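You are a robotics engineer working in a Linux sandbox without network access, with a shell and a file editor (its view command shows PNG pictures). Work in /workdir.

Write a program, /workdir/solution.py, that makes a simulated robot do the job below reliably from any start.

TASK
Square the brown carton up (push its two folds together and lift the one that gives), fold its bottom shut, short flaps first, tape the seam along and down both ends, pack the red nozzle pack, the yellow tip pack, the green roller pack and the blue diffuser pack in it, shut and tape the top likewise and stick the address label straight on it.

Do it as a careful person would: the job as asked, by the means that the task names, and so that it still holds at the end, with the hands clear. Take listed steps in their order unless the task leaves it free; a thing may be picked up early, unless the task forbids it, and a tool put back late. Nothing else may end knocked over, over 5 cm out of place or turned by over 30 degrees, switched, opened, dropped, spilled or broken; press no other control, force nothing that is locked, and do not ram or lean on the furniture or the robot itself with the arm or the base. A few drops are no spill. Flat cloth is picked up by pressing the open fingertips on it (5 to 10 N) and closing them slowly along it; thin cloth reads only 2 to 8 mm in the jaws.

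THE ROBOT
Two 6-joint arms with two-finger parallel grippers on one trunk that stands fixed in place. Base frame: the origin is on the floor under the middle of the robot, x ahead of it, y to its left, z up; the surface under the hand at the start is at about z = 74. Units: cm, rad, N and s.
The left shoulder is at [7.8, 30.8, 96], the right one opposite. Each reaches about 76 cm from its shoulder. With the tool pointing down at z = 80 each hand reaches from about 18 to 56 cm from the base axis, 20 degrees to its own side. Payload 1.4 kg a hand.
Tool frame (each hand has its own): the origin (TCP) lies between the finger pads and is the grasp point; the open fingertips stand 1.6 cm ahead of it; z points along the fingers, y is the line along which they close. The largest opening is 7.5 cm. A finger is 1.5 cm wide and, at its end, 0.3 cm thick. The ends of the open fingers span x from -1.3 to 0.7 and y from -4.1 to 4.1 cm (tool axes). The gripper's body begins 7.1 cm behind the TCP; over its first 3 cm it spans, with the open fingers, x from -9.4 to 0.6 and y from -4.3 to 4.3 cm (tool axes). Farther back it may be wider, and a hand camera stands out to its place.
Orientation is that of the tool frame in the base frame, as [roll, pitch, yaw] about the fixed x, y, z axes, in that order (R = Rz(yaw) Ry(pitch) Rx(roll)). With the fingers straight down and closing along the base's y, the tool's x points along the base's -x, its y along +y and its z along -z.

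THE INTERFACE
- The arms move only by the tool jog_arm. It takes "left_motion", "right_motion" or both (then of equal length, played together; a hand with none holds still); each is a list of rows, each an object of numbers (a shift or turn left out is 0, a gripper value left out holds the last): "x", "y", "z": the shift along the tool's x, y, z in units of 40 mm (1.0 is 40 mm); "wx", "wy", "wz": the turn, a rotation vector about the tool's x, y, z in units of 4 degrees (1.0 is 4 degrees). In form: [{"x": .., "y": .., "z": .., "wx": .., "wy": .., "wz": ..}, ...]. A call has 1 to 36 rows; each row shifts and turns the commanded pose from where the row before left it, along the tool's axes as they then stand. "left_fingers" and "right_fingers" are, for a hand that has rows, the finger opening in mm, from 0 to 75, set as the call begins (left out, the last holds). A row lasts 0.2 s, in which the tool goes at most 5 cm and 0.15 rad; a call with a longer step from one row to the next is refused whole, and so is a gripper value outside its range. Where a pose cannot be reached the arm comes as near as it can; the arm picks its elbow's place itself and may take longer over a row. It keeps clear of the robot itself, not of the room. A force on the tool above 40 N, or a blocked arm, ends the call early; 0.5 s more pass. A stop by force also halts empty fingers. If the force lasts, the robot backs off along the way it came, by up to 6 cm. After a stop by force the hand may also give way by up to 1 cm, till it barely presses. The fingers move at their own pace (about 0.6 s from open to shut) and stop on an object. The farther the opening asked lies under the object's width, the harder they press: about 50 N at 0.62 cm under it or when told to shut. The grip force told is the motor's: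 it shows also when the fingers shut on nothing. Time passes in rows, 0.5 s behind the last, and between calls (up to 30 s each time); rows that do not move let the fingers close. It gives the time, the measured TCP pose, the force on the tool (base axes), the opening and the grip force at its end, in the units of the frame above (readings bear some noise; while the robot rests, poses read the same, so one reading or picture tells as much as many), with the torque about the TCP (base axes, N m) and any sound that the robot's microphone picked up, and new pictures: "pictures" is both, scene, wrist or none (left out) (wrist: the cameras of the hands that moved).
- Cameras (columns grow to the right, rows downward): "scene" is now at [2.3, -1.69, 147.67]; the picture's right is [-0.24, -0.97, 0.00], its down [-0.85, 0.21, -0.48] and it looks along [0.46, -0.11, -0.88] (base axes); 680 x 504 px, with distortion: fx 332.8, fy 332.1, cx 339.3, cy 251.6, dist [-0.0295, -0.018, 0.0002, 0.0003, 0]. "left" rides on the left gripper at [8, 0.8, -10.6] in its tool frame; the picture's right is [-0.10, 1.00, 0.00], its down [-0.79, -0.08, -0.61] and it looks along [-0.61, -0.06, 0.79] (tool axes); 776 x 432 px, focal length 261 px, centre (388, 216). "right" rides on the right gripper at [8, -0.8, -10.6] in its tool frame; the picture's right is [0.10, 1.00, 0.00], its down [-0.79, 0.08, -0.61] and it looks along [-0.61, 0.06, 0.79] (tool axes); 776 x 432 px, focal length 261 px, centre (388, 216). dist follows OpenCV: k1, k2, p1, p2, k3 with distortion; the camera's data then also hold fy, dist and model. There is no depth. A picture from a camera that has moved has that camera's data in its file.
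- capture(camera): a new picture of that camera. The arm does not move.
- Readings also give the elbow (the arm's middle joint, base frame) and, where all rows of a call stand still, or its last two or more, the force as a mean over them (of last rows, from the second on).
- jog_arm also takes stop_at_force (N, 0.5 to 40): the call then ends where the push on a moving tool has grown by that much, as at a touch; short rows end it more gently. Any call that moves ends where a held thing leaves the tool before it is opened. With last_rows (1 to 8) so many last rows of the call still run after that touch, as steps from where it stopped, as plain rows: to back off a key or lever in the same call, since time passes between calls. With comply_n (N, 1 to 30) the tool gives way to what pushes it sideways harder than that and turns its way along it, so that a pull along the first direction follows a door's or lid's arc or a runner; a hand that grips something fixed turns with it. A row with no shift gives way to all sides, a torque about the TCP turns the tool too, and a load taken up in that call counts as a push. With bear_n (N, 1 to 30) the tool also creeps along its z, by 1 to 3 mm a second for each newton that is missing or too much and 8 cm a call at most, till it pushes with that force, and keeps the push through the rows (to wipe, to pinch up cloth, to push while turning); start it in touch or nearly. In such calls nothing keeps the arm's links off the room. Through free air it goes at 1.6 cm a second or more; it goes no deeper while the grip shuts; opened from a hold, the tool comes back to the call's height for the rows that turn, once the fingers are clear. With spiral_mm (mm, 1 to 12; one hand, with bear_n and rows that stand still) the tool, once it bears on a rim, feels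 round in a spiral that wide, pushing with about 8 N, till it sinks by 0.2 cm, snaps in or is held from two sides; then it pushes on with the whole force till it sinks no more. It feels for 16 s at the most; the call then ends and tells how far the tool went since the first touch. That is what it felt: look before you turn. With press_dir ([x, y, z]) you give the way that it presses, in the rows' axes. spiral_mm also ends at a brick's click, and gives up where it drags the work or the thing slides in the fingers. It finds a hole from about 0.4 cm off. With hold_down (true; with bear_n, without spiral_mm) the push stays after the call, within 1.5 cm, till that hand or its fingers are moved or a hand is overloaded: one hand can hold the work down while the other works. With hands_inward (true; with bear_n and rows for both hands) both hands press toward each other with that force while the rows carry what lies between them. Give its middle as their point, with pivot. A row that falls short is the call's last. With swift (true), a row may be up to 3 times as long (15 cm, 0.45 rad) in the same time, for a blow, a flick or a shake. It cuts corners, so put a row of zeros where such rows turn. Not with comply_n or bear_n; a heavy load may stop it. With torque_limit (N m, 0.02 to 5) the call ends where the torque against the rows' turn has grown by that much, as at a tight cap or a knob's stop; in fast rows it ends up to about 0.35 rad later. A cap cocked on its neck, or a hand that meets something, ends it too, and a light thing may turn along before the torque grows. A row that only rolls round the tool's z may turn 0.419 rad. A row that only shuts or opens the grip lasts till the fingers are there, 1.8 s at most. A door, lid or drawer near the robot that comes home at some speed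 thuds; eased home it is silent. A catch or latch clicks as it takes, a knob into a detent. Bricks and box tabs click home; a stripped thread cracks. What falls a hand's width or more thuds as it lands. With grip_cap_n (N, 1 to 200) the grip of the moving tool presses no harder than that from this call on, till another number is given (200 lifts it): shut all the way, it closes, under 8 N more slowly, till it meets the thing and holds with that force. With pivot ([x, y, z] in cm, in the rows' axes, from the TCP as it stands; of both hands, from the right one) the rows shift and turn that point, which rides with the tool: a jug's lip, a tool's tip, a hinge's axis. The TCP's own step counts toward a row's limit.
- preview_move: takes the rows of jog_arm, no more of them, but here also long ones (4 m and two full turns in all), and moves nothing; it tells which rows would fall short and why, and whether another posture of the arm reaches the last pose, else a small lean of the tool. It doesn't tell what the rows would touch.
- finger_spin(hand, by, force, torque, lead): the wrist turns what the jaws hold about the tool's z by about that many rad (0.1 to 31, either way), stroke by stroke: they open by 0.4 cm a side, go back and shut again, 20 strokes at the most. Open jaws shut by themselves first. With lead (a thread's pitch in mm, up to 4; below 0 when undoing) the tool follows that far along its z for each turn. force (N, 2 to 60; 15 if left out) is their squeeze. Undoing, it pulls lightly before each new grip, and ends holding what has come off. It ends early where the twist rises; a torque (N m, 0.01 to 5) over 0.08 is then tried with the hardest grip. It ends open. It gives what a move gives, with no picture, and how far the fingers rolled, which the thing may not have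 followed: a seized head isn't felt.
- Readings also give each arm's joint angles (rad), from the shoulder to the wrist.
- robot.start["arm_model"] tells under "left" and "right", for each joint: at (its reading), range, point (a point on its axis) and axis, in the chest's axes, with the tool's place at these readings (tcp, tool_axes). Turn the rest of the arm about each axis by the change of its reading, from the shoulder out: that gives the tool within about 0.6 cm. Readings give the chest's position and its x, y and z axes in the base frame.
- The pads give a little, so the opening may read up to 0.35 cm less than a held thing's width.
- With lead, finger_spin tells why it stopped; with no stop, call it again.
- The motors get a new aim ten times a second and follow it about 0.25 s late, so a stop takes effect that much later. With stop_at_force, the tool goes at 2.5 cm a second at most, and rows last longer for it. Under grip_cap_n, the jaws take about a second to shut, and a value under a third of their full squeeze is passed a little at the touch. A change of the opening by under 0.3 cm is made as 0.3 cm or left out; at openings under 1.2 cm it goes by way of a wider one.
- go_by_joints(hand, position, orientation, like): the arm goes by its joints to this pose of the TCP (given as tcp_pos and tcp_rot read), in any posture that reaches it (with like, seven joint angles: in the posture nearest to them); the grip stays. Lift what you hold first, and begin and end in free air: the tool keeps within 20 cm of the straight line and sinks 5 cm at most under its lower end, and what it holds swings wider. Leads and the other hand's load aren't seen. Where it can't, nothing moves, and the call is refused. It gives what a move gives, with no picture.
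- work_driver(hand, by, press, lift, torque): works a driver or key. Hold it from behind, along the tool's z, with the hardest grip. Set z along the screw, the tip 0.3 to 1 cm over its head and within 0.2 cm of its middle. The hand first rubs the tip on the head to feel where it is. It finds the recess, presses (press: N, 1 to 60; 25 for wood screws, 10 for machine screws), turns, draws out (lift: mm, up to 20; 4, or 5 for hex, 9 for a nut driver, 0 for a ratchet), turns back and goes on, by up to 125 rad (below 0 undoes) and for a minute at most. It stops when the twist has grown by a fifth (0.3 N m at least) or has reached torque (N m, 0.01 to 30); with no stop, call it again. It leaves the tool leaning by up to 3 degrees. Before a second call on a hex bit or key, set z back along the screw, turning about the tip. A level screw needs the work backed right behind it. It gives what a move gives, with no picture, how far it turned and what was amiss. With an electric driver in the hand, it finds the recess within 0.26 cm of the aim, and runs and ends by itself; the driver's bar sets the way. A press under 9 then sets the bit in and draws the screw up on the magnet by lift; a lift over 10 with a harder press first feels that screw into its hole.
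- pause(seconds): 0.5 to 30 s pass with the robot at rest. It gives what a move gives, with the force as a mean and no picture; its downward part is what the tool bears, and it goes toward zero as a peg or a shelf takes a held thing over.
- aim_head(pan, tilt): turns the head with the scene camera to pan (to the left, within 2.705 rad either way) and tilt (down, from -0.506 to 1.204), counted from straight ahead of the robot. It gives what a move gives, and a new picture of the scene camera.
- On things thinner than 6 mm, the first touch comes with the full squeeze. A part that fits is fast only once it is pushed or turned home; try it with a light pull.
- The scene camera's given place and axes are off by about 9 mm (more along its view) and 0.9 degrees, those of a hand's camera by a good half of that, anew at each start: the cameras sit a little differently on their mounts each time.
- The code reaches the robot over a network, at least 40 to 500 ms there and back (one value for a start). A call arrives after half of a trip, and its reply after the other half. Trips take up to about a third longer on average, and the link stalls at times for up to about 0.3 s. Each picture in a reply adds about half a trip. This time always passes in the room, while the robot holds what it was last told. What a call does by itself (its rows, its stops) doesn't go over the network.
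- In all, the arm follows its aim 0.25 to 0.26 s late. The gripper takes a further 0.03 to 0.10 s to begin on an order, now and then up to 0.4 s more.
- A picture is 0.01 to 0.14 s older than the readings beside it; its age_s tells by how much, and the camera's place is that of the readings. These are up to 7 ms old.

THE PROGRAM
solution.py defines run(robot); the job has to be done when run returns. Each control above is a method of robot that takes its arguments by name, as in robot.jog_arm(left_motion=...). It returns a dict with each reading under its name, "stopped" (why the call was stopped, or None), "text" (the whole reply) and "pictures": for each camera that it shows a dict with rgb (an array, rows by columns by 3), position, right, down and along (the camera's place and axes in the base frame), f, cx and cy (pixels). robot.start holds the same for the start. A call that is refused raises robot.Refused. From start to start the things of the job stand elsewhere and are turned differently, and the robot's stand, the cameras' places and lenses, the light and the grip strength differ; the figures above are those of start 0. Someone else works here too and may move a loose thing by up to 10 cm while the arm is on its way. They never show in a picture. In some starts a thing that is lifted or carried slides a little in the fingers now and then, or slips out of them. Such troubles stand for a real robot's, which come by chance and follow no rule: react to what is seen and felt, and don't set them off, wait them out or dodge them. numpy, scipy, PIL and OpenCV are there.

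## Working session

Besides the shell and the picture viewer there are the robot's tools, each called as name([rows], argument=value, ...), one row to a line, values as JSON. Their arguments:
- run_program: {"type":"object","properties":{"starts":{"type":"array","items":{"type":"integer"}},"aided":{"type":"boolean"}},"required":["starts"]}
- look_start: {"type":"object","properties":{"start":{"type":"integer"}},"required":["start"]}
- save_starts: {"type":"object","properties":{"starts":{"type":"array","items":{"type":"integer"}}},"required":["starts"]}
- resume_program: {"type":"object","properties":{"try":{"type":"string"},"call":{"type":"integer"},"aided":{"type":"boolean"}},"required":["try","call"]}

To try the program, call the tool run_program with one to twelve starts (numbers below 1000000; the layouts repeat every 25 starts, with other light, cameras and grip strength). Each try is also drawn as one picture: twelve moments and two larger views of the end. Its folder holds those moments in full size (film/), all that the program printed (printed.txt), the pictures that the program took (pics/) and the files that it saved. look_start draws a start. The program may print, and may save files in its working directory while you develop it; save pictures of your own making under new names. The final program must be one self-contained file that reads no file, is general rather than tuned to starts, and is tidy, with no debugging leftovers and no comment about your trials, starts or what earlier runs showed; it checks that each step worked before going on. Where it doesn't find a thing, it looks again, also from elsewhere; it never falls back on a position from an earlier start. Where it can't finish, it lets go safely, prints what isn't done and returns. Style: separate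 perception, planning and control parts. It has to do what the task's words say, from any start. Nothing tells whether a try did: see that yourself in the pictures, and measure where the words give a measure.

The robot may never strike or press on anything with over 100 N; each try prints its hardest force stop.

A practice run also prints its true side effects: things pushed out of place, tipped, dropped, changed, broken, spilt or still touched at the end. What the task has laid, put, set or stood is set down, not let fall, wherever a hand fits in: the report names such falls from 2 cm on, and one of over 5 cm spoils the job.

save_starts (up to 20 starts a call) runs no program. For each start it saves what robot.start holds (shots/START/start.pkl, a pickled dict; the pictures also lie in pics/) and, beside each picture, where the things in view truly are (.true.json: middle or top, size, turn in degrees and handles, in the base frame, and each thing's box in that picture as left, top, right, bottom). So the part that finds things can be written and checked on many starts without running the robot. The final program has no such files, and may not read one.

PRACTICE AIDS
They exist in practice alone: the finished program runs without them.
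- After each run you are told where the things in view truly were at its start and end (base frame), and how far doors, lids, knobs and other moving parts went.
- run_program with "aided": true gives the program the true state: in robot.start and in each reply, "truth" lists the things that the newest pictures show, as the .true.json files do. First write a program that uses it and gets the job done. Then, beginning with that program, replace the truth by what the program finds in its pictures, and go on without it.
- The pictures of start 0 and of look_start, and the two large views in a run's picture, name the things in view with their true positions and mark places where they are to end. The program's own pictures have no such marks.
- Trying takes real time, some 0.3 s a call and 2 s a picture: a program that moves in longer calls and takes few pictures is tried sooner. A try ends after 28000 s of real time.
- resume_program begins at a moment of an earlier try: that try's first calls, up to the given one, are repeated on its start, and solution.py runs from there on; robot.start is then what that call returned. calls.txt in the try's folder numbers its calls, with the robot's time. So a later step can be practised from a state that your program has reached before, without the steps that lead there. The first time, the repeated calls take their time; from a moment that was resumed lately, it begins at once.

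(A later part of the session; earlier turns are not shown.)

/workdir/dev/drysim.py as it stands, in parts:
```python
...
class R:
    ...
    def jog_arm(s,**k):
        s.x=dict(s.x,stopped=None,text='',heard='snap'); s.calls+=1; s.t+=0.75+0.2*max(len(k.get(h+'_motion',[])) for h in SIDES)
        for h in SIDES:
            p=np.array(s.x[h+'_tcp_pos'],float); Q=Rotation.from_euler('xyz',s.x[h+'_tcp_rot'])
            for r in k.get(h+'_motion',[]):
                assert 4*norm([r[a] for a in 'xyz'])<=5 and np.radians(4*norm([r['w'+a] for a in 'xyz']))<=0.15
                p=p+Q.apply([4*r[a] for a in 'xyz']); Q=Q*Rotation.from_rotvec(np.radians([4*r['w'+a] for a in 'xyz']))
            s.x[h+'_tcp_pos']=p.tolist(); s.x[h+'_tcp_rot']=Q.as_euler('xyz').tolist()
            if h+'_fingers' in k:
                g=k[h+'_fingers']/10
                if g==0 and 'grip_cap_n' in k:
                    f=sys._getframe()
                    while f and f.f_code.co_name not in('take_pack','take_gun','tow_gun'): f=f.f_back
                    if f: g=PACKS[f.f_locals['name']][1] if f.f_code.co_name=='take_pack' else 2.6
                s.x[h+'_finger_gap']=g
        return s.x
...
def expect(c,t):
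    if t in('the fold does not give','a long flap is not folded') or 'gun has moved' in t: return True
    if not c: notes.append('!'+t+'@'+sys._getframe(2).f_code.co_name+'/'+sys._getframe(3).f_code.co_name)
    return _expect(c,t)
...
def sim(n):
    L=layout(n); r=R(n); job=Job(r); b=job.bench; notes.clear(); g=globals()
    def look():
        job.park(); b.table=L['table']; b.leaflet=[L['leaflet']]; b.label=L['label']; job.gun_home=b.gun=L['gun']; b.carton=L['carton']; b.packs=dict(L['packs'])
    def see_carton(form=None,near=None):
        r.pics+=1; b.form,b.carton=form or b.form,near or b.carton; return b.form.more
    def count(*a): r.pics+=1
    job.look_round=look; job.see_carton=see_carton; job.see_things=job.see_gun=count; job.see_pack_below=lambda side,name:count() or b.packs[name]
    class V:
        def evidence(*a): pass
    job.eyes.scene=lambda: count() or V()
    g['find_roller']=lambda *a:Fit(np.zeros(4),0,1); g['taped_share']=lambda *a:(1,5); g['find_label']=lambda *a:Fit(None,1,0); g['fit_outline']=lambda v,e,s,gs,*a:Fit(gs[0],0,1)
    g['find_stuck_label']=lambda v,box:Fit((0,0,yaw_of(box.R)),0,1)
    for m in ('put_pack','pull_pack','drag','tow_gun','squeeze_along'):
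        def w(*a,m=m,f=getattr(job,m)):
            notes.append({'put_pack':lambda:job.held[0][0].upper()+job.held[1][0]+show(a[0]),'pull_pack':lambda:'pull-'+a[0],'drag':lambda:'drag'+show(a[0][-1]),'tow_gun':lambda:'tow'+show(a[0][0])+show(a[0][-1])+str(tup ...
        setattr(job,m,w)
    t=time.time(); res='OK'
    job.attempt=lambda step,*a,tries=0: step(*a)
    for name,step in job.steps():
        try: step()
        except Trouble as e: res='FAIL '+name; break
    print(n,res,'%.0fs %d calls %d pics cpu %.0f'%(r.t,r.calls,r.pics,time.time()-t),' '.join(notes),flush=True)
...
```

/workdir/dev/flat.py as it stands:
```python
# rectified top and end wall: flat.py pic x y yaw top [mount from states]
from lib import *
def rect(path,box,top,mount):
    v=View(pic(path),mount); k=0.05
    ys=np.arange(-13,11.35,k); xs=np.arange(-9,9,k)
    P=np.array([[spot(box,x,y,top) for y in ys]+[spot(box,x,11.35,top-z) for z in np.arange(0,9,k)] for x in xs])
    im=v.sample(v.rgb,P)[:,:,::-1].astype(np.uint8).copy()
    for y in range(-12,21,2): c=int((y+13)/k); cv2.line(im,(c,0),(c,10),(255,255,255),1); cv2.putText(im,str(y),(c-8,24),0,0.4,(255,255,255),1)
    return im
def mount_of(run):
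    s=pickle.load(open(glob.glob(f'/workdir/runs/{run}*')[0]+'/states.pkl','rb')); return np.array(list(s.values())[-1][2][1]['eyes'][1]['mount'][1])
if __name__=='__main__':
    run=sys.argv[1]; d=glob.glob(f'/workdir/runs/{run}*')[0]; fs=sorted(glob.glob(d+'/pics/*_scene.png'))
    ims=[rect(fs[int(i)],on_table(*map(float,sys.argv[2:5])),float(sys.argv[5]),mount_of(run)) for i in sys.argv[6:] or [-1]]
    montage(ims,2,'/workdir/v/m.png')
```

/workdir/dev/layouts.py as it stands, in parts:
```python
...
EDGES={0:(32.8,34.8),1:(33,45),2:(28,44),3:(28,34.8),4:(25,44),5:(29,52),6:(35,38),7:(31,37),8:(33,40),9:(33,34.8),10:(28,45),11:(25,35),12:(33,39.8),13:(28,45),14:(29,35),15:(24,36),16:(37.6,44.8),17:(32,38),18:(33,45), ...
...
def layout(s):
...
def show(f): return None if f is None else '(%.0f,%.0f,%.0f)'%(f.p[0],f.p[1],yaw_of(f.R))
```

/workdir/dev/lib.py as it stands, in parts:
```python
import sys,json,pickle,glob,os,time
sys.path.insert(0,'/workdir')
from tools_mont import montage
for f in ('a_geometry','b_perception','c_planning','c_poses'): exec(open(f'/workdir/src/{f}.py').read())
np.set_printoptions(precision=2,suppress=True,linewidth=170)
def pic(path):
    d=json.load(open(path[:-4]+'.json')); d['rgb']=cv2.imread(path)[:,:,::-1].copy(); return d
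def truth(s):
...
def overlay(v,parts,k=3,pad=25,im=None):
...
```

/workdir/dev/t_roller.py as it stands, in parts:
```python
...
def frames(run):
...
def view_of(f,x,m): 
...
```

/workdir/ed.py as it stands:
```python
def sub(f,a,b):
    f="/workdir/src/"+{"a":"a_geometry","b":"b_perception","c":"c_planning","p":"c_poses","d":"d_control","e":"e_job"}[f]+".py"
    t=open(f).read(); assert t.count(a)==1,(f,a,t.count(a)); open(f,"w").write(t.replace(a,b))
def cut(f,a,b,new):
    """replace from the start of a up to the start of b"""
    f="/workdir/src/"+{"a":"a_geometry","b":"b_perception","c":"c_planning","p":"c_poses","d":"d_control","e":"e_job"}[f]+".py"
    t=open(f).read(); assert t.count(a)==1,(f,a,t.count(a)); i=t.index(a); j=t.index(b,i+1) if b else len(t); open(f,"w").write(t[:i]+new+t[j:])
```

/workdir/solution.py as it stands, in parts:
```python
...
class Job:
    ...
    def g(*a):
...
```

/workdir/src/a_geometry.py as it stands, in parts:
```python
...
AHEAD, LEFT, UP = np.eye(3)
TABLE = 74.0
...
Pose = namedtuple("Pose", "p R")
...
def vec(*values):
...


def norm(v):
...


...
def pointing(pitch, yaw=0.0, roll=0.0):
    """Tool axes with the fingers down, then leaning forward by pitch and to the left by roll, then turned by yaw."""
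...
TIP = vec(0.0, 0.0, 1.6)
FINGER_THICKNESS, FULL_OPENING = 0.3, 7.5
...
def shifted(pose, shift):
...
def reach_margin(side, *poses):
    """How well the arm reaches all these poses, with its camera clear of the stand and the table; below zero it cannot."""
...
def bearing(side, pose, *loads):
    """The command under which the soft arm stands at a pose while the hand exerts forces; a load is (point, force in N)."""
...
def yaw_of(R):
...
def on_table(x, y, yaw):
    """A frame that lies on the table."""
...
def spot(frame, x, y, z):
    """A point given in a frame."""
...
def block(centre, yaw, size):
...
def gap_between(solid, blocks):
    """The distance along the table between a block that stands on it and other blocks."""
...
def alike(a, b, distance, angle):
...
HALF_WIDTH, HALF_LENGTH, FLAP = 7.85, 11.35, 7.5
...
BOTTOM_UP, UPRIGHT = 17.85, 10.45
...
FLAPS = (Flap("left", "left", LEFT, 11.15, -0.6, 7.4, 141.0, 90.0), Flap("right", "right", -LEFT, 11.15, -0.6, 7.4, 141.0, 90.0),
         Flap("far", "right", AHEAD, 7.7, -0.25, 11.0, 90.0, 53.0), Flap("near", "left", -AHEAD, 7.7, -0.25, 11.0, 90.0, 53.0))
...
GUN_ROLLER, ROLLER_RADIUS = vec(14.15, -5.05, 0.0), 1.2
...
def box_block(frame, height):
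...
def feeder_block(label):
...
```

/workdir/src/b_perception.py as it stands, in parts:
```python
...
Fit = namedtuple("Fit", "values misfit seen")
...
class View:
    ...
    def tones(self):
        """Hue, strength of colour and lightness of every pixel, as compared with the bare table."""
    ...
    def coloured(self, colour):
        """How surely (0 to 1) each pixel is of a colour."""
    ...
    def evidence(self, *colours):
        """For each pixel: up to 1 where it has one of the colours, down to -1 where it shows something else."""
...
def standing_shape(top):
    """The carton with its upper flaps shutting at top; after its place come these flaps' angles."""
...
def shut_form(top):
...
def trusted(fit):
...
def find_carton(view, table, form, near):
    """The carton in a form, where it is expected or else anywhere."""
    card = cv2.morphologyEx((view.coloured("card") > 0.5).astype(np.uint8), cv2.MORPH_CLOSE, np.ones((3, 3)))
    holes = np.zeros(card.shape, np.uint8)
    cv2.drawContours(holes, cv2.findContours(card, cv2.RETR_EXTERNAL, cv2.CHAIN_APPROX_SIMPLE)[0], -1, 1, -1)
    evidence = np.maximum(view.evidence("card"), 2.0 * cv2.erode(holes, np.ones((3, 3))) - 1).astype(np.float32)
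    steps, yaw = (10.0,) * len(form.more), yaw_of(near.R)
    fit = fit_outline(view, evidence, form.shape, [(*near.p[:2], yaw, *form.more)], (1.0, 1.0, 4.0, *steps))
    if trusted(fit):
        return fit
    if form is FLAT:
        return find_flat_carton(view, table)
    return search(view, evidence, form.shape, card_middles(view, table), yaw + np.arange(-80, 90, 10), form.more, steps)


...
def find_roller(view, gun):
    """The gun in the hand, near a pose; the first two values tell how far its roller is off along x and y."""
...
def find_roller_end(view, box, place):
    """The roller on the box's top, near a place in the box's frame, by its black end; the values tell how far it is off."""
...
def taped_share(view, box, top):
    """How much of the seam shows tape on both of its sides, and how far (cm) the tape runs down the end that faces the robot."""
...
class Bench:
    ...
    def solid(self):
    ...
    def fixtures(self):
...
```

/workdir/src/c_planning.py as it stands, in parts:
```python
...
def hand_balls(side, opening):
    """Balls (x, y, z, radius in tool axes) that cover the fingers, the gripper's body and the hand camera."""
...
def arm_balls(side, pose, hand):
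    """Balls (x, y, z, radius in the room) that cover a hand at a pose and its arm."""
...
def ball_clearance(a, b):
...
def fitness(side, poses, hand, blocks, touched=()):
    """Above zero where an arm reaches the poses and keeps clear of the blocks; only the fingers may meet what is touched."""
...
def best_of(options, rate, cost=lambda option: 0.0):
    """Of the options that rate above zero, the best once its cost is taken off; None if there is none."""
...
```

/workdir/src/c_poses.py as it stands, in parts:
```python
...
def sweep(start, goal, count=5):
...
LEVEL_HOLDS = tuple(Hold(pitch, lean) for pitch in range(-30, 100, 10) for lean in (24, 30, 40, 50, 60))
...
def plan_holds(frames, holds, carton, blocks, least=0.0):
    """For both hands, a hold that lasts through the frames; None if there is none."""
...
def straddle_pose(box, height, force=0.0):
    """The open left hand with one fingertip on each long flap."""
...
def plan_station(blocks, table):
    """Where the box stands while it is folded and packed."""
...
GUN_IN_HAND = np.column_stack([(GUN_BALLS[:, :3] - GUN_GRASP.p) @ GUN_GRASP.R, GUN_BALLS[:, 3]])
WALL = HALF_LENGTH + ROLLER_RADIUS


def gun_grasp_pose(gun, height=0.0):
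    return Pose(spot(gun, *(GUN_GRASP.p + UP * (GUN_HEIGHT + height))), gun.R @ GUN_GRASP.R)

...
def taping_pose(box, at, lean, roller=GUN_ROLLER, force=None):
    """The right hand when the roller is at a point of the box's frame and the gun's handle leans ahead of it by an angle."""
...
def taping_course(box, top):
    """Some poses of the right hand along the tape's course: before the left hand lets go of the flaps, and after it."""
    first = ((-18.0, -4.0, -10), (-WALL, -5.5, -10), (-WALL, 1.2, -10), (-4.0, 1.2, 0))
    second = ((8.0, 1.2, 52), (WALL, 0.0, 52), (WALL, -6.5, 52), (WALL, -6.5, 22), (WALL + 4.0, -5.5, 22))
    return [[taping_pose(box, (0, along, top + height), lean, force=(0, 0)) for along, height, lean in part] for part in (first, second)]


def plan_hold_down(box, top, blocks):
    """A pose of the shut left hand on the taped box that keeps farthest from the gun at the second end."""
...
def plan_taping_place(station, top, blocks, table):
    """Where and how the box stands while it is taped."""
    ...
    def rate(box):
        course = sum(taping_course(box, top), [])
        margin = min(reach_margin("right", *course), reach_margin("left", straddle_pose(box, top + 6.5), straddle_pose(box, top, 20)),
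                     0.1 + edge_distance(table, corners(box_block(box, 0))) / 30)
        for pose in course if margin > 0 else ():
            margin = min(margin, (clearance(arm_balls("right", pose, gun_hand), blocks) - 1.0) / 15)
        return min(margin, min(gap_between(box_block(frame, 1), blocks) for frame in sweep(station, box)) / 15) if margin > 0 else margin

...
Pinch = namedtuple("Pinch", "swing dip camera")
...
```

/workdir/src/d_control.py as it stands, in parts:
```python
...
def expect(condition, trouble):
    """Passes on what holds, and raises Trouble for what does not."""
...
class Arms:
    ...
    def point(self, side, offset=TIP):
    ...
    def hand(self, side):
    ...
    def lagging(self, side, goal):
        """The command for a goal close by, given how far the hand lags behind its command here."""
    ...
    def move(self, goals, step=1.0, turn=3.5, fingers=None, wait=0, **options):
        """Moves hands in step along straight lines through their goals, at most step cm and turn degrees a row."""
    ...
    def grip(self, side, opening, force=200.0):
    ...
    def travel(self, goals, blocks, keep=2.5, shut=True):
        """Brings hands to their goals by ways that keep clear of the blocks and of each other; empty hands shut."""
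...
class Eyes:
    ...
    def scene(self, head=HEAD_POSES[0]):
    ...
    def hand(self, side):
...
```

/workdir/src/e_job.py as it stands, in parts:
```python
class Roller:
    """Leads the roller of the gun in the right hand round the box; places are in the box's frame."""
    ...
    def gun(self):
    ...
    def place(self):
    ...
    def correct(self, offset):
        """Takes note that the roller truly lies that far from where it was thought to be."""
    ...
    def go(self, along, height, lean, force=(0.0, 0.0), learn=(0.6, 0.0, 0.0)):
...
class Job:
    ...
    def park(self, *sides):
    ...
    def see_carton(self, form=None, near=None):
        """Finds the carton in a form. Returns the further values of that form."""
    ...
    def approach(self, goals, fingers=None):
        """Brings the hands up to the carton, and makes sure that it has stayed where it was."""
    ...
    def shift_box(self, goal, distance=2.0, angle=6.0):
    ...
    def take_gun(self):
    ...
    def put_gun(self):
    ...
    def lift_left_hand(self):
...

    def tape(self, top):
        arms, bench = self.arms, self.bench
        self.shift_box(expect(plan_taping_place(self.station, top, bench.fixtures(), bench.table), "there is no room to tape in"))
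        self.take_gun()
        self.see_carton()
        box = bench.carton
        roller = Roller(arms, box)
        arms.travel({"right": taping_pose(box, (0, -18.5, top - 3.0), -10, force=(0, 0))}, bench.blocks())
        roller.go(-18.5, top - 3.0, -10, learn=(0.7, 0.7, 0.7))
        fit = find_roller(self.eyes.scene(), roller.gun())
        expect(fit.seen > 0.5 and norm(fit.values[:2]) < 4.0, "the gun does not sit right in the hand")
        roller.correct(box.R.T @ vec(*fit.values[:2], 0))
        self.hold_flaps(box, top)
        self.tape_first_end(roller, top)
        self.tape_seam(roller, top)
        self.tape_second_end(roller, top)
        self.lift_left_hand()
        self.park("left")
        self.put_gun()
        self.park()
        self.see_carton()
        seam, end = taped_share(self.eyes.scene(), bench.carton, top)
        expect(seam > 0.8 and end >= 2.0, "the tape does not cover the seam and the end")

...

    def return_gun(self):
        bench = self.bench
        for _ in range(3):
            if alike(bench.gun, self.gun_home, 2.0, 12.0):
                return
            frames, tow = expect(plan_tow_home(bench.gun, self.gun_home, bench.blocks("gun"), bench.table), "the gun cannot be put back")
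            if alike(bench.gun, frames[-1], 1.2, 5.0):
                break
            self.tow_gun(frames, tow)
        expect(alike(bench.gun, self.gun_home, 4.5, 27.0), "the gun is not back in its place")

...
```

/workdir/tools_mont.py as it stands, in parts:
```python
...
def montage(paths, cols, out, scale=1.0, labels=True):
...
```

```bash
cd /workdir; python3 - <<'EOF'
from ed import sub,cut
cut('e','    def tape(self, top):','    def return_gun(self):','''    def see_shut_box(self, top):
        """The box with its flaps down, as a view and a frame; the frame stays as it was if the box is not clearly seen."""
        view, bench = self.eyes.scene(), self.bench
        fit = find_carton(view, bench.table, shut_form(top), bench.carton)
        if trusted(fit) and alike(on_table(*fit.values), bench.carton, 5.0, 15.0):
            bench.carton = on_table(*fit.values)
        return view, bench.carton

    def tape(self, top):
        arms, bench = self.arms, self.bench
        self.shift_box(expect(plan_taping_place(self.station, top, bench.fixtures(), bench.table), "there is no room to tape in"))
        self.take_gun()
        self.see_carton()
        roller = Roller(arms, bench.carton)
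        along, height, lean = LINING_UP
        arms.travel({"right": taping_pose(roller.box, (0, along, top + height), lean, force=(0, 0))}, bench.blocks())
        roller.go(along, top + height, lean, learn=(0.7, 0.7, 0.7))
        fit = find_roller(self.eyes.scene(), roller.gun())
        expect(fit.seen > 0.5 and norm(fit.values[:2]) < 4.0, "the gun does not sit right in the hand")
        roller.correct(roller.box.R.T @ vec(*fit.values[:2], 0))
        self.hold_flaps(top)
        roller.box = self.see_shut_box(top)[1]
        self.tape_first_end(roller, top)
        self.tape_seam(roller, top)
        unbroken = self.tape_second_end(roller, top)
        self.lift_left_hand()
        self.park("left")
        self.put_gun()
        self.park()
        seam, end = taped_share(*self.see_shut_box(top), top)
        expect(unbroken and seam > 0.8 and end >= 2.0, "the tape does not cover the seam and the ends")
        bench.form = shut_form(top)

    def hold_flaps(self, top):
        """Presses both long flaps down with the open left hand."""
        arms, box, hinge = self.arms, self.bench.carton, top + FLAPS[-1].rise
        self.approach({"left": straddle_pose(box, hinge + 9.0)}, {"left": FULL_OPENING})
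        arms.move({"left": arms.lagging("left", straddle_pose(box, hinge + 4.5))})
        for height, force in ((3.0, 6.0), (1.5, 14.0), (0.3, 20.0)):
            arms.move({"left": straddle_pose(box, hinge + height, force)}, step=0.8)
        expect(arms.point("left")[2] < TABLE + hinge + 1.8, "the long flaps do not go down")
        arms.grip("left", 4.0)

    def tape_first_end(self, roller, top):
        """Sets the tape on the far end and rolls it up over the edge; where it is not heard to unwind, the roller is set anew."""
        low = top - 5.5
        for aside in (0.0, 1.2, -2.4):
            roller.correct(AHEAD * aside)
            for _ in range(2):
                roller.go(-WALL - 2.0, low, -10, learn=(0.7, 0.6, 0.6))
            self.arms.heard = ""
            for _ in range(2):
                roller.go(-WALL, low, -10, (5.0, 0.0))
                roller.correct(LEFT * (-WALL - roller.place()[1]))
            for height in (top - 3.0, top - 0.7):
                roller.go(-WALL, height, -10, (4.0, 0.0))
            if "rip" in self.arms.heard:
                break
            roller.go(-WALL - 2.0, height, -10)
        expect("rip" in self.arms.heard, "the tape does not stick to the far end")
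        self.arms.heard = ""
        for height in np.arange(top, top + 3.0, 0.4):
            roller.go(-WALL, height, -10, (3.5, 0.0))
            if roller.place()[1] > -WALL + 0.9:
                break
        roller.drift[1:] = 0.0

    def tape_seam(self, roller, top):
        arms, bench = self.arms, self.bench
        blocks = bench.blocks("carton") + [box_block(roller.box, top)]

        def roll(*steps):
            """Rolls on, and then looks how far the roller is off the seam."""
            for along, lean in steps:
                roller.go(along, top + ROLLER_RADIUS, lean, (0.0, -6.0))
                roller.correct(UP * 0.7 * (top + ROLLER_RADIUS - roller.place()[2]))
            fit = find_roller_end(self.eyes.scene(), roller.box, roller.place())
            if fit.seen > 0.3 and fit.misfit < 0.12:
                roller.correct(AHEAD * 0.8 * fit.values[0])

        roll((-10.0, -10), (-8.0, -7))
        roll((-6.0, -4), (-4.0, 0))
        self.lift_left_hand()
        arms.travel({"left": Pose(vec(42.0, 38.0, 98.0), pointing(55, -70))}, bench.blocks())
        roll((-2.0, 7))
        roll((0.0, 15), (1.8, 24))
        roll((4.0, 35), (6.0, 44), (7.5, 52))
        pose = expect(plan_hold_down(roller.box, top, bench.fixtures()), "the box cannot be held down")
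        arms.travel({"left": shifted(pose, UP * 3.0)}, blocks, keep=2.0)
        for force in (7.5, 15.0):
            arms.move({"left": bearing("left", pose, (spot(pose, *TIP), -UP * force))})
        roll((9.3, 52), (10.7, 52))

    def tape_second_end(self, roller, top):
        """Rolls the tape down the near end and tips the gun till its blade cuts. Returns whether the strip was whole till then."""
        for along in np.arange(11.8, 16.0, 0.5):
            roller.go(along, top + ROLLER_RADIUS, 52, (0.0, -5.0))
            if roller.place()[2] < top + 0.3:
                break
        roller.go(max(roller.place()[1], WALL), top - 2.6, 52, (-1.0, 0.0), learn=(0.6, 0.0, 0.6))
        roller.go(WALL, top - 3.0, 52, (-5.0, 0.0))
        roller.correct(LEFT * (WALL - roller.place()[1]))
        for height in (top - 4.8, top - 6.5):
            roller.go(WALL, height, 52, (-5.0, 0.0))
        unbroken, self.arms.heard = "snap" not in self.arms.heard, ""
        for lean in (42, 34, 27, 20, 14):
            roller.go(WALL, top - 6.5, lean, (-4.0, 0.0))
            if "snap" in self.arms.heard:
                break
        roller.go(WALL + 3.5, top - 5.5, lean)
        return unbroken

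''')
sub('p','WALL = HALF_LENGTH + ROLLER_RADIUS\n','''WALL = HALF_LENGTH + ROLLER_RADIUS

# Where the roller waits behind the box to be looked at: along the seam, above the box's top, and the gun's lean.
LINING_UP = (-17.5, -2.0, -3)
''')
sub('p','first = ((-18.0, -4.0, -10), (-WALL, -5.5, -10), (-WALL, 1.2, -10), (-4.0, 1.2, 0))','first = (LINING_UP, (-WALL - 3.5, -5.5, -10), (-WALL - 1.5, 1.2, -10), (-4.0, 1.2, 0))')
sub('p','straddle_pose(box, top + 6.5)','straddle_pose(box, top + 9.0)')
sub('b','''    evidence = np.maximum(view.evidence("card"), 2.0 * cv2.erode(holes, np.ones((3, 3))) - 1).astype(np.float32)
''','''    evidence = np.maximum(view.evidence("card"), 2.0 * cv2.erode(holes, np.ones((3, 3))) - 1).astype(np.float32)
    evidence[cv2.dilate(view.coloured("tape").astype(np.float32), np.ones((3, 3))) > 0.9] = 0.0
''')
EOF
cd dev; cat > t_cap.py <<'EOF'
from t_roller import *
m=mount_of('082'); box=on_table(44.35,-7.9,57); table=block((70,-20,74),0,(100,130,0)); ims=[]
for i,(n,ch,f,x,T) in enumerate(frames('082')):
    if i not in (0,1,5,12,14,19): continue
    v=view_of(f,x,m); C=T['brown carton']; tb=spot(on_table(*C['centre'][:2],C['yaw']+90),7.7,0,0)
    fit=find_carton(v,table,shut_form(BOTTOM_UP),shifted(box,vec(1,-1,0))); print(i,fit,tb,C['yaw']+90, np.percentile(v.tones[1][v.coloured('card')>0.5],[10,50,75,90]))
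    if i in(0,12): ims+= [overlay(v,standing_shape(BOTTOM_UP)(fit.values),3,40)]
montage(ims,2,'/workdir/v/m.png')
EOF
python3 t_cap.py
```

```text
0 Fit(values=array([44.32, -7.83, 57.15]), misfit=np.float64(0.009347334714635525), seen=np.float64(0.6208090035788284)) [44.29 -7.94 74.  ] 57.0 [0.33 0.46 0.88 0.94]
1 Fit(values=array([44.3 , -7.8 , 57.31]), misfit=np.float64(0.009167177263515106), seen=np.float64(0.6190319083753594)) [44.29 -7.94 74.  ] 57.0 [0.33 0.46 0.88 0.94]
5 Fit(values=array([44.33, -7.82, 57.17]), misfit=np.float64(0.011909525266552121), seen=np.float64(0.617553604632005)) [44.29 -7.94 74.  ] 57.0 [0.34 0.47 0.88 0.94]
12 Fit(values=array([44.26, -8.03, 57.45]), misfit=np.float64(0.017726478780153897), seen=np.float64(0.8871028655053581)) [44.29 -8.04 74.  ] 57.0 [0.37 0.43 0.84 0.98]
14 Fit(values=array([44.23, -7.99, 57.79]), misfit=np.float64(0.005555030257186081), seen=np.float64(0.6823468229954615)) [44.19 -8.04 74.  ] 57.0 [0.26 0.44 0.81 0.96]
19 Fit(values=array([43.52, -7.48, 57.24]), misfit=np.float64(0.005576685255617519), seen=np.float64(0.6575588585295284)) [44.19 -8.04 74.  ] 57.0 [0.31 0.8  0.92 1.01]
```

View /workdir/v/m.png

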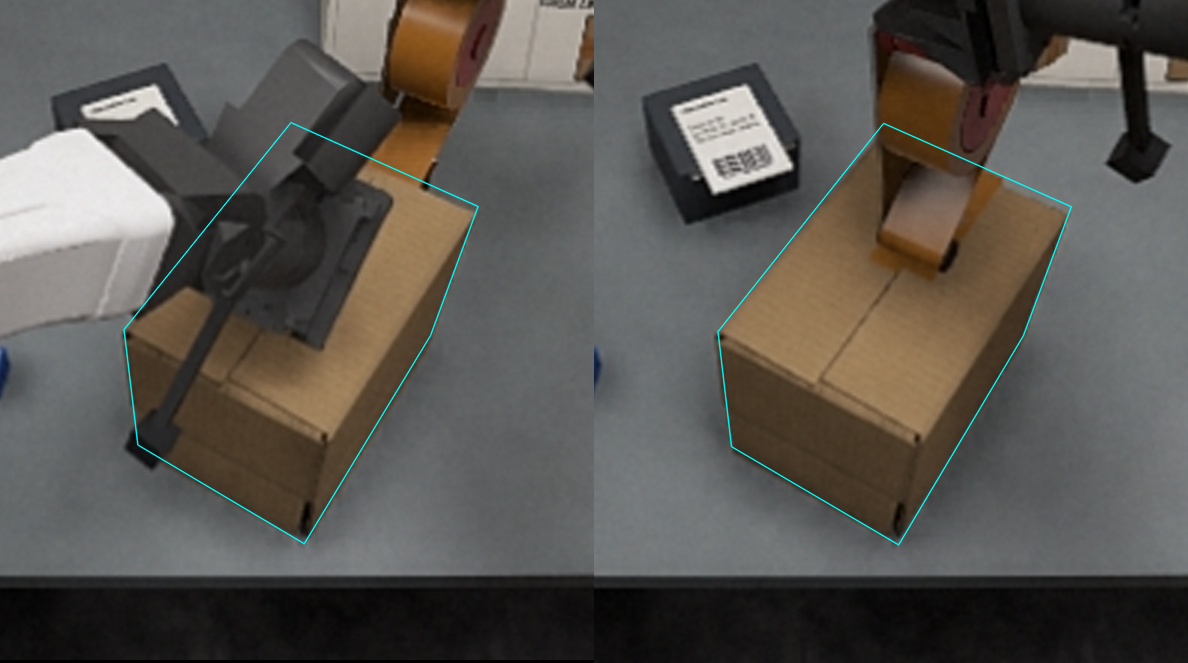

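```bash
cd /workdir/dev; python3 - <<'EOF'
t=open('drysim.py').read()
t=t.replace("heard='snap')","heard='rip')")
t=t.replace("if t in('the fold does not give','a long flap is not folded') or 'gun has moved' in t: return True","if t in('the fold does not give','the box has not rolled') or 'gun has moved' in t or 'flap is not folded' in t: return True")
t=t.replace("    g['find_stuck_label']","    g['top_face']=lambda *a:''; g['find_roller_end']=lambda *a:Fit(np.zeros(3),0,1); job.see_shut_box=lambda top:(count(),b.carton)\n    g['find_stuck_label']")
t=t.replace("def w(*a,m=m,f=getattr(job,m)):","def w(*a,m=m,f=getattr(job,m),**k):").replace("return f(*a)\n","return f(*a,**k)\n")
open('drysim.py','w').write(t)
EOF
(python3 drysim.py $(seq 0 12) > /tmp/a.txt 2>&1 & python3 drysim.py $(seq 13 24) > /tmp/b.txt 2>&1; wait); cat /tmp/a.txt /tmp/b.txt | sed -e 's/tow([^ ]*/tow/g; s/[LR][rygb]([^ ]* //g' | cut -c1-420
```

```text
0 FAIL sticking the label on 884s 340 calls 70 pics cpu 6 drag(44,-10,-3) roll shift(48,-6,53) tow shift(44,-3,-3) roll roll shift(48,-6,58) tow !the box cannot be shifted@stick_label/<lambda>
1 OK 938s 361 calls 73 pics cpu 6 drag(44,-10,-3) roll shift(48,-6,53) tow shift(44,-3,-3) roll roll shift(48,-6,58) tow
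2 FAIL sticking the label on 895s 334 calls 70 pics cpu 5 drag(44,-6,-3) roll shift(44,-6,58) shift(44,-3,-3) roll roll shift(44,-6,58) shift(44,-16,58) shift(44,-18,58) !the box cannot be shifted@stick_label/<lambda>
3 FAIL sticking the label on 934s 359 calls 75 pics cpu 7 drag(44,-10,-3) roll shift(44,-6,58) tow shift(44,-3,-3) roll roll shift(44,-6,58) tow shift(44,-16,58) shift(44,-18,58) !the box cannot be shifted@stick_label/<lambda>
4 OK 879s 330 calls 66 pics cpu 7 roll shift(42,-9,58) shift(43,-6,-3) roll roll shift(42,-9,58)
5 OK 921s 356 calls 71 pics cpu 5 roll shift(46,-6,58) tow shift(44,-3,-3) roll roll shift(46,-6,58) tow
6 FAIL taping its bottom 364s 140 calls 33 pics cpu 5 drag(45,-9,-3) roll shift(50,-4,48) tow !there is no free way for a hand@tape_seam/tape
7 OK 903s 345 calls 69 pics cpu 7 drag(41,-8,-3) roll shift(47,-8,53) shift(43,-3,-3) roll roll shift(47,-9,58)
8 FAIL sticking the label on 872s 340 calls 70 pics cpu 6 drag(44,-10,-3) roll shift(48,-6,53) tow shift(44,-3,-3) roll roll shift(48,-6,58) tow !the box cannot be shifted@stick_label/<lambda>
9 OK 987s 376 calls 76 pics cpu 13 pull-green drag(62,-6,174) drag(43,-12,-3) roll shift(48,-8,53) tow shift(43,-5,-3) roll roll shift(48,-8,58) tow
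10 OK 978s 367 calls 75 pics cpu 8 pull-blue drag(33,8,-172) drag(42,-14,-3) roll shift(44,-6,58) tow shift(44,-3,-3) roll roll shift(44,-6,58) tow
11 OK 976s 368 calls 73 pics cpu 9 drag(36,-3,-3) drag:r -0.01 roll shift(41,-9,58) shift(42,-4,-3) roll roll shift(41,-9,58) shift(41,-17,58)
12 FAIL sticking the label on 873s 340 calls 70 pics cpu 6 drag(44,-10,-3) roll shift(48,-6,53) tow shift(44,-3,-3) roll roll shift(48,-6,58) tow !the box cannot be shifted@stick_label/<lambda>
13 OK 925s 351 calls 72 pics cpu 5 drag(44,-8,-3) roll shift(44,-6,58) tow shift(44,-3,-3) roll roll shift(44,-6,58) tow
14 FAIL sticking the label on 917s 353 calls 73 pics cpu 7 drag(44,-10,-3) roll shift(46,-6,58) tow shift(44,-3,-3) roll roll shift(46,-6,58) tow shift(46,-16,58) !the box cannot be shifted@stick_label/<lambda>
15 FAIL sticking the label on 881s 333 calls 70 pics cpu 9 drag(38,-11,-3) roll shift(41,-8,58) shift(42,-4,-3) roll roll shift(41,-8,58) shift(42,-2,58) shift(43,2,58) !the box cannot be shifted@stick_label/<lambda>
16 FAIL taping its bottom 390s 147 calls 35 pics cpu 9 pull-green drag(60,6,-80) drag(47,-7,-3) roll shift(52,-3,48) tow !there is no free way for a hand@tape_seam/tape
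17 FAIL sticking the label on 959s 361 calls 78 pics cpu 6 pull-yellow drag(54,4,83) pull-blue drag(68,-3,124) pull-blue drag(60,1,124) pull-blue drag(52,5,124) drag(44,-10,-3) roll shift(47,-6,58) tow shift(44,-3,-3) roll roll shift(48,-6,58) tow !the box cannot be shifted@stick_label/<lambda>
18 OK 909s 352 calls 72 pics cpu 6 drag(44,-6,-3) roll shift(48,-6,53) tow shift(44,-3,-3) roll roll shift(48,-6,58) tow
19 OK 976s 367 calls 75 pics cpu 6 pull-blue drag(61,-6,-14) drag(44,0,-3) roll shift(47,-6,58) tow shift(44,-3,-3) roll roll shift(47,-6,58) tow
20 FAIL taping its bottom 375s 138 calls 34 pics cpu 5 pull-yellow drag(55,13,88) drag(44,-10,-3) roll shift(50,-6,48) tow !there is no free way for a hand@tape_seam/tape
21 FAIL sticking the label on 986s 374 calls 81 pics cpu 6 pull-yellow drag(54,-7,-168) pull-yellow drag(45,-7,-168) pull-yellow drag(36,-4,-168) drag(44,-10,-3) roll shift(44,-6,58) tow shift(44,-3,-3) roll roll shift(44,-6,58) tow shift(44,-16,58) shift(44,-18,58) !the box cannot be shifted@stick_label/<lambda>
22 OK 938s 355 calls 72 pics cpu 5 drag(44,-8,-3) roll shift(42,-6,58) tow shift(44,-3,-3) roll roll shift(41,-6,58) tow
23 FAIL squaring the carton up 45s 20 calls 2 pics cpu 2 !a pack can be neither taken nor pulled@square_up/<lambda>
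24 FAIL sticking the label on 889s 340 calls 72 pics cpu 8 drag(44,-4,-3) roll shift(44,-6,58) tow shift(44,-3,-3) roll roll shift(44,-6,58) shift(44,-16,58) shift(44,-18,58) !the box cannot be shifted@stick_label/<lambda>
```

```bash
cd /workdir/dev; cat s_label.py; python3 - <<'EOF'
from layouts import *
for n in range(25):
    L=layout(n); st=plan_station([L['leaflet'],feeder_block(L['label'])],L['table']); fx=[L['leaflet'],feeder_block(L['label'])]
    print(n,EDGES[n],'label',show(L['label']),'station',show(st),'tape',show(plan_taping_place(st,UPRIGHT,fx,L['table'])),'gun',show(L['gun']))
EOF
```

```text
def flat_axes(az, dip, camera):
    return tool_axes(rot_z(az) @ vec(cos(dip), 0, -sin(dip)), rot_z(az) @ LEFT * camera)


def label_line(r, tag):
    t = r.T['address label']; b = r.T['brown carton']
    print(r.n, tag, 'label' if 'address label' in r.fresh else 'old', t['centre'], t['yaw'], t['tilt'], t['foot_top_z'], 'box', b['centre'], b['yaw'], *[x for s in SIDES for x in (r.point(s).round(1), r.opening(s), exerted(s, r.aim[s], r.pose(s), r.point(s)).round(1))], r.reply.get('heard') or '')
0 (32.8, 34.8) label (74,-7,3) station (44,-3,0) tape (48,-6,55) gun (64,-64,34)
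1 (33, 45) label (69,13,0) station (44,-3,0) tape (48,-6,55) gun (64,-57,9)
2 (28, 44) label (68,3,13) station (44,-3,0) tape (44,-6,55) gun (46,-58,27)
3 (28, 34.8) label (67,5,23) station (44,-3,0) tape (44,-6,55) gun (59,-64,31)
4 (25, 44) label (59,13,0) station (43,-6,0) tape (42,-9,55) gun (56,-53,34)
5 (29, 52) label (67,14,-9) station (44,-3,0) tape (46,-6,55) gun (47,-63,7)
6 (35, 38) label (70,1,-34) station (45,-2,0) tape (50,-4,55) gun (63,-63,-1)
7 (31, 37) label (62,2,-18) station (43,-3,0) tape (47,-9,55) gun (48,-58,29)
8 (33, 40) label (70,-2,18) station (44,-3,0) tape (48,-6,55) gun (55,-59,2)
9 (33, 34.8) label (58,15,-13) station (43,-5,0) tape (48,-8,55) gun (60,-62,30)
10 (28, 45) label (53,20,11) station (44,-3,0) tape (44,-6,55) gun (59,-60,27)
11 (25, 35) label (60,-2,-21) station (42,-4,0) tape (41,-9,55) gun (40,-54,17)
12 (33, 39.8) label (74,4,13) station (44,-3,0) tape (48,-6,55) gun (65,-58,-9)
13 (28, 45) label (68,6,-16) station (44,-3,0) tape (44,-6,55) gun (57,-46,26)
14 (29, 35) label (66,7,13) station (44,-3,0) tape (46,-6,55) gun (58,-56,22)
15 (24, 36) label (60,-5,36) station (42,-4,0) tape (41,-8,55) gun (54,-62,18)
16 (37.6, 44.8) label (67,21,-14) station (47,0,0) tape (52,-3,55) gun (57,-56,6)
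17 (32, 38) label (69,8,0) station (44,-3,0) tape (48,-6,55) gun (61,-61,15)
18 (33, 45) label (72,15,24) station (44,-3,0) tape (48,-6,55) gun (54,-49,3)
19 (31, 45) label (64,25,9) station (44,-3,0) tape (47,-6,55) gun (52,-45,2)
20 (34, 39) label (69,8,0) station (44,-3,0) tape (50,-6,55) gun (52,-54,-5)
21 (28.2, 34.6) label (64,3,0) station (44,-3,0) tape (44,-6,55) gun (49,-64,10)
22 (22, 48) label (66,15,-23) station (44,-3,0) tape (41,-6,55) gun (42,-60,-6)
23 (28, 35) label (64,-2,0) station (44,-3,0) tape (44,-6,55) gun (59,-64,27)
24 (28, 40) label (66,9,39) station (44,-3,0) tape (44,-6,55) gun (47,-55,16)
```

```bash
cd /workdir/dev; cat > t_h.py <<'EOF'
from layouts import *
for n in (3,1,6,16,20):
    L=layout(n); fx=[L['leaflet'],feeder_block(L['label'])]; st=plan_station(fx,L['table'])
    for top in (BOTTOM_UP,UPRIGHT):
        box=plan_taping_place(st,top,fx,L['table']); pose=plan_hold_down(box,top,fx)
        gun_hand = np.vstack([hand_balls("right", 2.6), GUN_IN_HAND]); o=[]
        for al,h,lean in ((7.5,1.2,52),(WALL,0,52),(WALL,-6.5,52),(WALL,-6.5,22),(WALL,-6.5,14)):
            for f in ((0,0),(0,-6)):
                g=arm_balls('right',taping_pose(box,(0,al,top+h),lean,force=f),gun_hand)
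                o.append(ball_clearance(arm_balls('left',shifted(pose,UP*3*(al<8)),hand_balls('left',0.0)),g))
        print(n,top,show(box),box.R.T@(spot(pose,*TIP)-box.p),box.R.T@pose.R[:,2],np.array(o), 'course %.2f'%reach_margin('right',*sum(taping_course(box,top),[])))
EOF
python3 t_h.py
```

```text
3 17.85 (44,-6,55) [ 3.8  -3.   17.85] [-0.69 -0.32 -0.64] [4.7  5.05 4.54 5.   4.33 4.81 3.15 6.09 1.7  5.52] course 0.36
3 10.45 (44,-6,55) [ 3.8  -3.   10.45] [-0.69 -0.32 -0.64] [4.91 5.95 4.3  4.92 5.99 7.15 3.03 6.55 1.52 5.55] course 0.33
1 17.85 (48,-6,50) [ 3.8  -3.   17.85] [-0.54 -0.54 -0.64] [ 1.86  1.15  0.78 -0.28  0.73  2.03  1.44  2.56 -0.05  3.42] course 0.22
1 10.45 (48,-6,55) [ 3.8  -3.   10.45] [-0.49 -0.41 -0.77] [ 2.47  3.33  2.18  2.41  3.33  5.63  1.6   4.29 -0.08  3.85] course 0.31
6 17.85 (50,-4,45) [ 3.8  -3.   17.85] [-0.49 -0.59 -0.64] [-0.4  -1.89 -2.26 -3.73 -3.47 -0.29 -0.19 -0.03 -0.34  1.71] course 0.29
6 10.45 (50,-4,55) [ 3.8  -3.   10.45] [-0.59 -0.49 -0.64] [2.35 4.49 2.08 2.92 4.04 6.7  1.49 4.73 0.01 4.01] course 0.23
16 17.85 (52,-3,45) [ 3.8   1.   17.85] [-0.09 -0.49 -0.87] [-3.29 -4.18 -3.81 -2.63 -2.02 -0.2  -2.77 -2.56 -3.61 -1.89] course 0.19
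16 10.45 (52,-3,55) [ 3.8  -3.   10.45] [-0.59 -0.49 -0.64] [1.95 3.39 0.74 1.72 2.61 5.43 1.52 4.   0.01 4.02] course 0.12
20 17.85 (50,-6,45) [ 3.8   1.   17.85] [-0.41 -0.49 -0.77] [-0.63 -2.34 -2.62 -3.75 -2.15  0.95 -1.68 -0.14 -2.64  1.16] course 0.28
20 10.45 (50,-6,55) [ 3.8  -3.   10.45] [-0.59 -0.49 -0.64] [ 2.29  4.66  2.54  3.67  4.58  6.98  1.44  4.96 -0.04  4.01] course 0.22
```

```bash
cd /workdir; python3 - <<'EOF'
from ed import sub,cut
sub('p','for yaw in (45, 50, 55, 60)]\n    return best_of(places, rate, lambda box: 0.003 * norm(box.p - station.p + 3 * LEFT) + 0.002 * abs(yaw_of(box.R) - 55))','for yaw in (54, 58)]\n    return best_of(places, rate, lambda box: 0.003 * norm(box.p - station.p + 3 * LEFT) + 0.002 * abs(yaw_of(box.R) - 57))')
cut('p','''        return min(margin, fitness("left", taking''','''def plan_dab''','''        margin = min(margin, fitness("left", taking, hand_balls("left", 3.0), [solid], blocks),
                     fitness("left", laying, hand_balls("left", 0.0), blocks, [solid]) + 0.05, gap_between(solid, blocks) / 15)
        return margin if margin < 0 or place is box or holdable(*place.p[:2], yaw_of(place.R)) else -1.0

    @functools.lru_cache(maxsize=None)
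    def holdable(*place):
        frame = on_table(*place)
        return plan_holds([shifted(frame, UP * shifting_height(UPRIGHT))] * 2, LEVEL_HOLDS, box_block(frame, UPRIGHT), blocks, 0.02)

    pinches = [Pinch(*values) for values in itertools.product((0, -10, 10, -20, 20, -30, 30), (14, 20, 26), (1, -1))]
    places = [box] + [on_table(box.p[0] + x, y, yaw) for x in (-6, -3, 0) for y in range(-24, 13, 3) for yaw in (0, 15, 30, 45)]
    return best_of(list(itertools.product(places, pinches)), rate,
                   lambda option: 0.001 * (abs(option[1].swing) + 2 * abs(option[1].dip - 18)) + 0.002 * norm(option[0].p - box.p)
                   + 0.08 * (option[0] is not box))


''')
sub('p','def plan_shift(box, goal, height, carton, blocks):\n    """Frames and holds that slide and turn the box, held at a height, to a goal or part of the way; None if none do."""','''def shifting_height(top):
    return min(top / 2 + 1.0, 12.0)


def plan_shift(box, goal, carton, blocks):
    """Frames and holds that slide and turn the box to a goal or part of the way; None if none do."""''')
sub('p','frames = [shifted(frame, UP * height) for frame in sweep(box','frames = [shifted(frame, UP * shifting_height(2 * carton.half[2])) for frame in sweep(box')
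sub('e','''            height = min(2 * bench.solid().half[2] / 2 + 1.0, 12.0)
''','')
sub('e','plan_shift(bench.carton, beyond, height, bench.solid()','plan_shift(bench.carton, beyond, bench.solid()')
EOF
cd dev; python3 t_h.py; (python3 drysim.py $(seq 0 12) > /tmp/a.txt 2>&1 & python3 drysim.py $(seq 13 24) > /tmp/b.txt 2>&1; wait); cat /tmp/a.txt /tmp/b.txt | sed -e 's/tow([^ ]*/tow/g; s/[LR][rygb]([^ ]* //g; s/drag([^ ]* //g; s/calls.*cpu/cpu/' | cut -c1-420
```

```text
3 17.85 (44,-6,58) [ 3.8  -3.   17.85] [-0.71 -0.29 -0.64] [5.05 6.23 5.9  6.62 6.08 6.58 3.23 6.83 1.79 5.77] course 0.27
3 10.45 (44,-6,58) [ 3.8  -3.   10.45] [-0.71 -0.29 -0.64] [4.99 6.24 6.05 6.67 7.44 8.59 3.07 6.85 1.58 5.8 ] course 0.29
1 17.85 (47,-6,54) [ 3.8  -3.   17.85] [-0.58 -0.5  -0.64] [2.69 3.56 2.78 2.79 3.53 4.45 1.73 4.45 0.28 3.84] course 0.19
1 10.45 (48,-6,58) [ 3.8  -3.   10.45] [-0.51 -0.39 -0.77] [ 2.56  4.9   3.84  4.11  4.84  7.05  1.61  5.28 -0.04  4.19] course 0.23
6 17.85 (48,-4,54) [ 3.8  -3.   17.85] [-0.58 -0.5  -0.64] [2.6  2.66 1.93 1.48 2.35 3.13 1.74 3.75 0.29 3.85] course 0.10
6 10.45 (52,-6,54) [ 3.8  -3.   10.45] [-0.58 -0.5  -0.64] [ 2.09  3.22  1.35  2.39  3.3   5.53  1.35  4.08 -0.14  3.91] course 0.15
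16 17.85 (48,-3,54) [ 3.8  -3.   17.85] [-0.58 -0.5  -0.64] [2.25 2.21 1.13 0.91 1.46 2.51 1.78 3.4  0.34 3.84] course 0.10
16 10.45 (52,-3,54) [ 3.8  -3.   10.45] [-0.58 -0.5  -0.64] [ 1.49  2.92  0.16  1.28  2.25  5.1   1.46  3.63 -0.05  3.91] course 0.15
20 17.85 (48,-3,54) [ 3.8  -3.   17.85] [-0.58 -0.5  -0.64] [2.25 2.21 1.13 0.91 1.46 2.51 1.78 3.4  0.34 3.84] course 0.10
20 10.45 (50,-6,54) [ 3.8  -3.   10.45] [-0.58 -0.5  -0.64] [ 2.23  4.18  1.96  3.18  4.16  6.59  1.38  4.58 -0.12  3.9 ] course 0.26
0 FAIL sticking the label on 892s 344 cpu 15 roll shift(47,-6,57) tow shift(44,-3,-3) roll roll shift(47,-6,37) shift(48,-8,59) tow !the box cannot be shifted@stick_label/<lambda>
1 OK 940s 360 cpu 8 roll shift(47,-6,57) tow shift(44,-3,-3) roll roll shift(48,-6,61) tow
2 OK 961s 354 cpu 9 roll shift(44,-6,61) shift(44,-3,-4) roll roll shift(44,-6,61) shift(44,-17,51) shift(44,-24,45)
3 OK 995s 375 cpu 13 roll shift(44,-6,61) tow shift(44,-3,-4) roll roll shift(44,-6,61) tow shift(44,-24,44)
4 OK 891s 332 cpu 8 roll shift(42,-9,61) shift(43,-6,-4) roll roll shift(42,-9,61)
5 OK 925s 357 cpu 5 roll shift(46,-6,61) tow shift(44,-3,-4) roll roll shift(46,-6,61) tow
6 OK 968s 374 cpu 8 roll shift(48,-4,57) tow shift(45,-2,-3) roll roll shift(49,-4,34) shift(52,-6,55) tow
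7 OK 905s 344 cpu 8 roll shift(47,-9,57) shift(43,-3,-3) roll roll shift(47,-9,61)
8 FAIL sticking the label on 880s 340 cpu 12 roll shift(47,-6,57) tow shift(44,-3,-3) roll roll shift(48,-6,61) tow !the box cannot be shifted@stick_label/<lambda>
9 OK 997s 380 cpu 16 pull-green roll shift(47,-8,57) tow shift(43,-5,-3) roll roll shift(46,-6,37) shift(48,-8,59) tow
10 OK 981s 367 cpu 9 pull-blue roll shift(44,-6,61) tow shift(44,-3,-4) roll roll shift(44,-6,61) tow
11 OK 954s 362 cpu 11 drag:r -0.01 roll shift(42,-10,61) shift(42,-4,-4) roll roll shift(42,-10,61)
12 FAIL sticking the label on 878s 340 cpu 12 roll shift(47,-6,57) tow shift(44,-3,-3) roll roll shift(48,-6,61) tow !the box cannot be shifted@stick_label/<lambda>
13 OK 930s 352 cpu 5 roll shift(44,-6,61) tow shift(44,-3,-4) roll roll shift(44,-6,61) tow
14 OK 996s 376 cpu 9 roll shift(46,-6,61) tow shift(44,-3,-4) roll roll shift(46,-6,61) tow shift(46,-21,44)
15 OK 941s 350 cpu 13 roll shift(41,-8,61) shift(42,-4,-4) roll roll shift(41,-9,61) shift(35,-24,44)
16 OK 998s 378 cpu 11 pull-green roll shift(48,-3,57) tow shift(47,0,-3) roll roll shift(52,-3,57) tow
17 FAIL sticking the label on 955s 360 cpu 10 pull-yellow pull-blue pull-blue pull-blue roll shift(47,-6,57) tow shift(44,-3,-3) roll roll shift(48,-6,61) tow !the box cannot be shifted@stick_label/<lambda>
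18 OK 911s 352 cpu 7 roll shift(47,-6,57) tow shift(44,-3,-3) roll roll shift(48,-6,61) tow
19 OK 977s 367 cpu 6 pull-blue roll shift(47,-6,57) tow shift(44,-3,-3) roll roll shift(47,-6,61) tow
20 FAIL sticking the label on 903s 347 cpu 10 pull-yellow roll shift(48,-3,57) tow shift(44,-3,-3) roll roll shift(50,-6,57) tow !the box cannot be shifted@stick_label/<lambda>
21 OK 1036s 390 cpu 8 pull-yellow pull-yellow pull-yellow roll shift(44,-6,61) tow shift(44,-3,-4) roll roll shift(44,-6,61) tow shift(44,-21,-4)
22 OK 935s 355 cpu 6 roll shift(42,-6,57) tow shift(44,-3,-3) roll roll shift(41,-6,61) tow
23 FAIL squaring the carton up 45s 20 cpu 2 !a pack can be neither taken nor pulled@square_up/<lambda>
24 OK 960s 360 cpu 13 roll shift(44,-6,61) tow shift(44,-3,-4) roll roll shift(44,-6,61) shift(44,-17,51) shift(44,-24,45)
```

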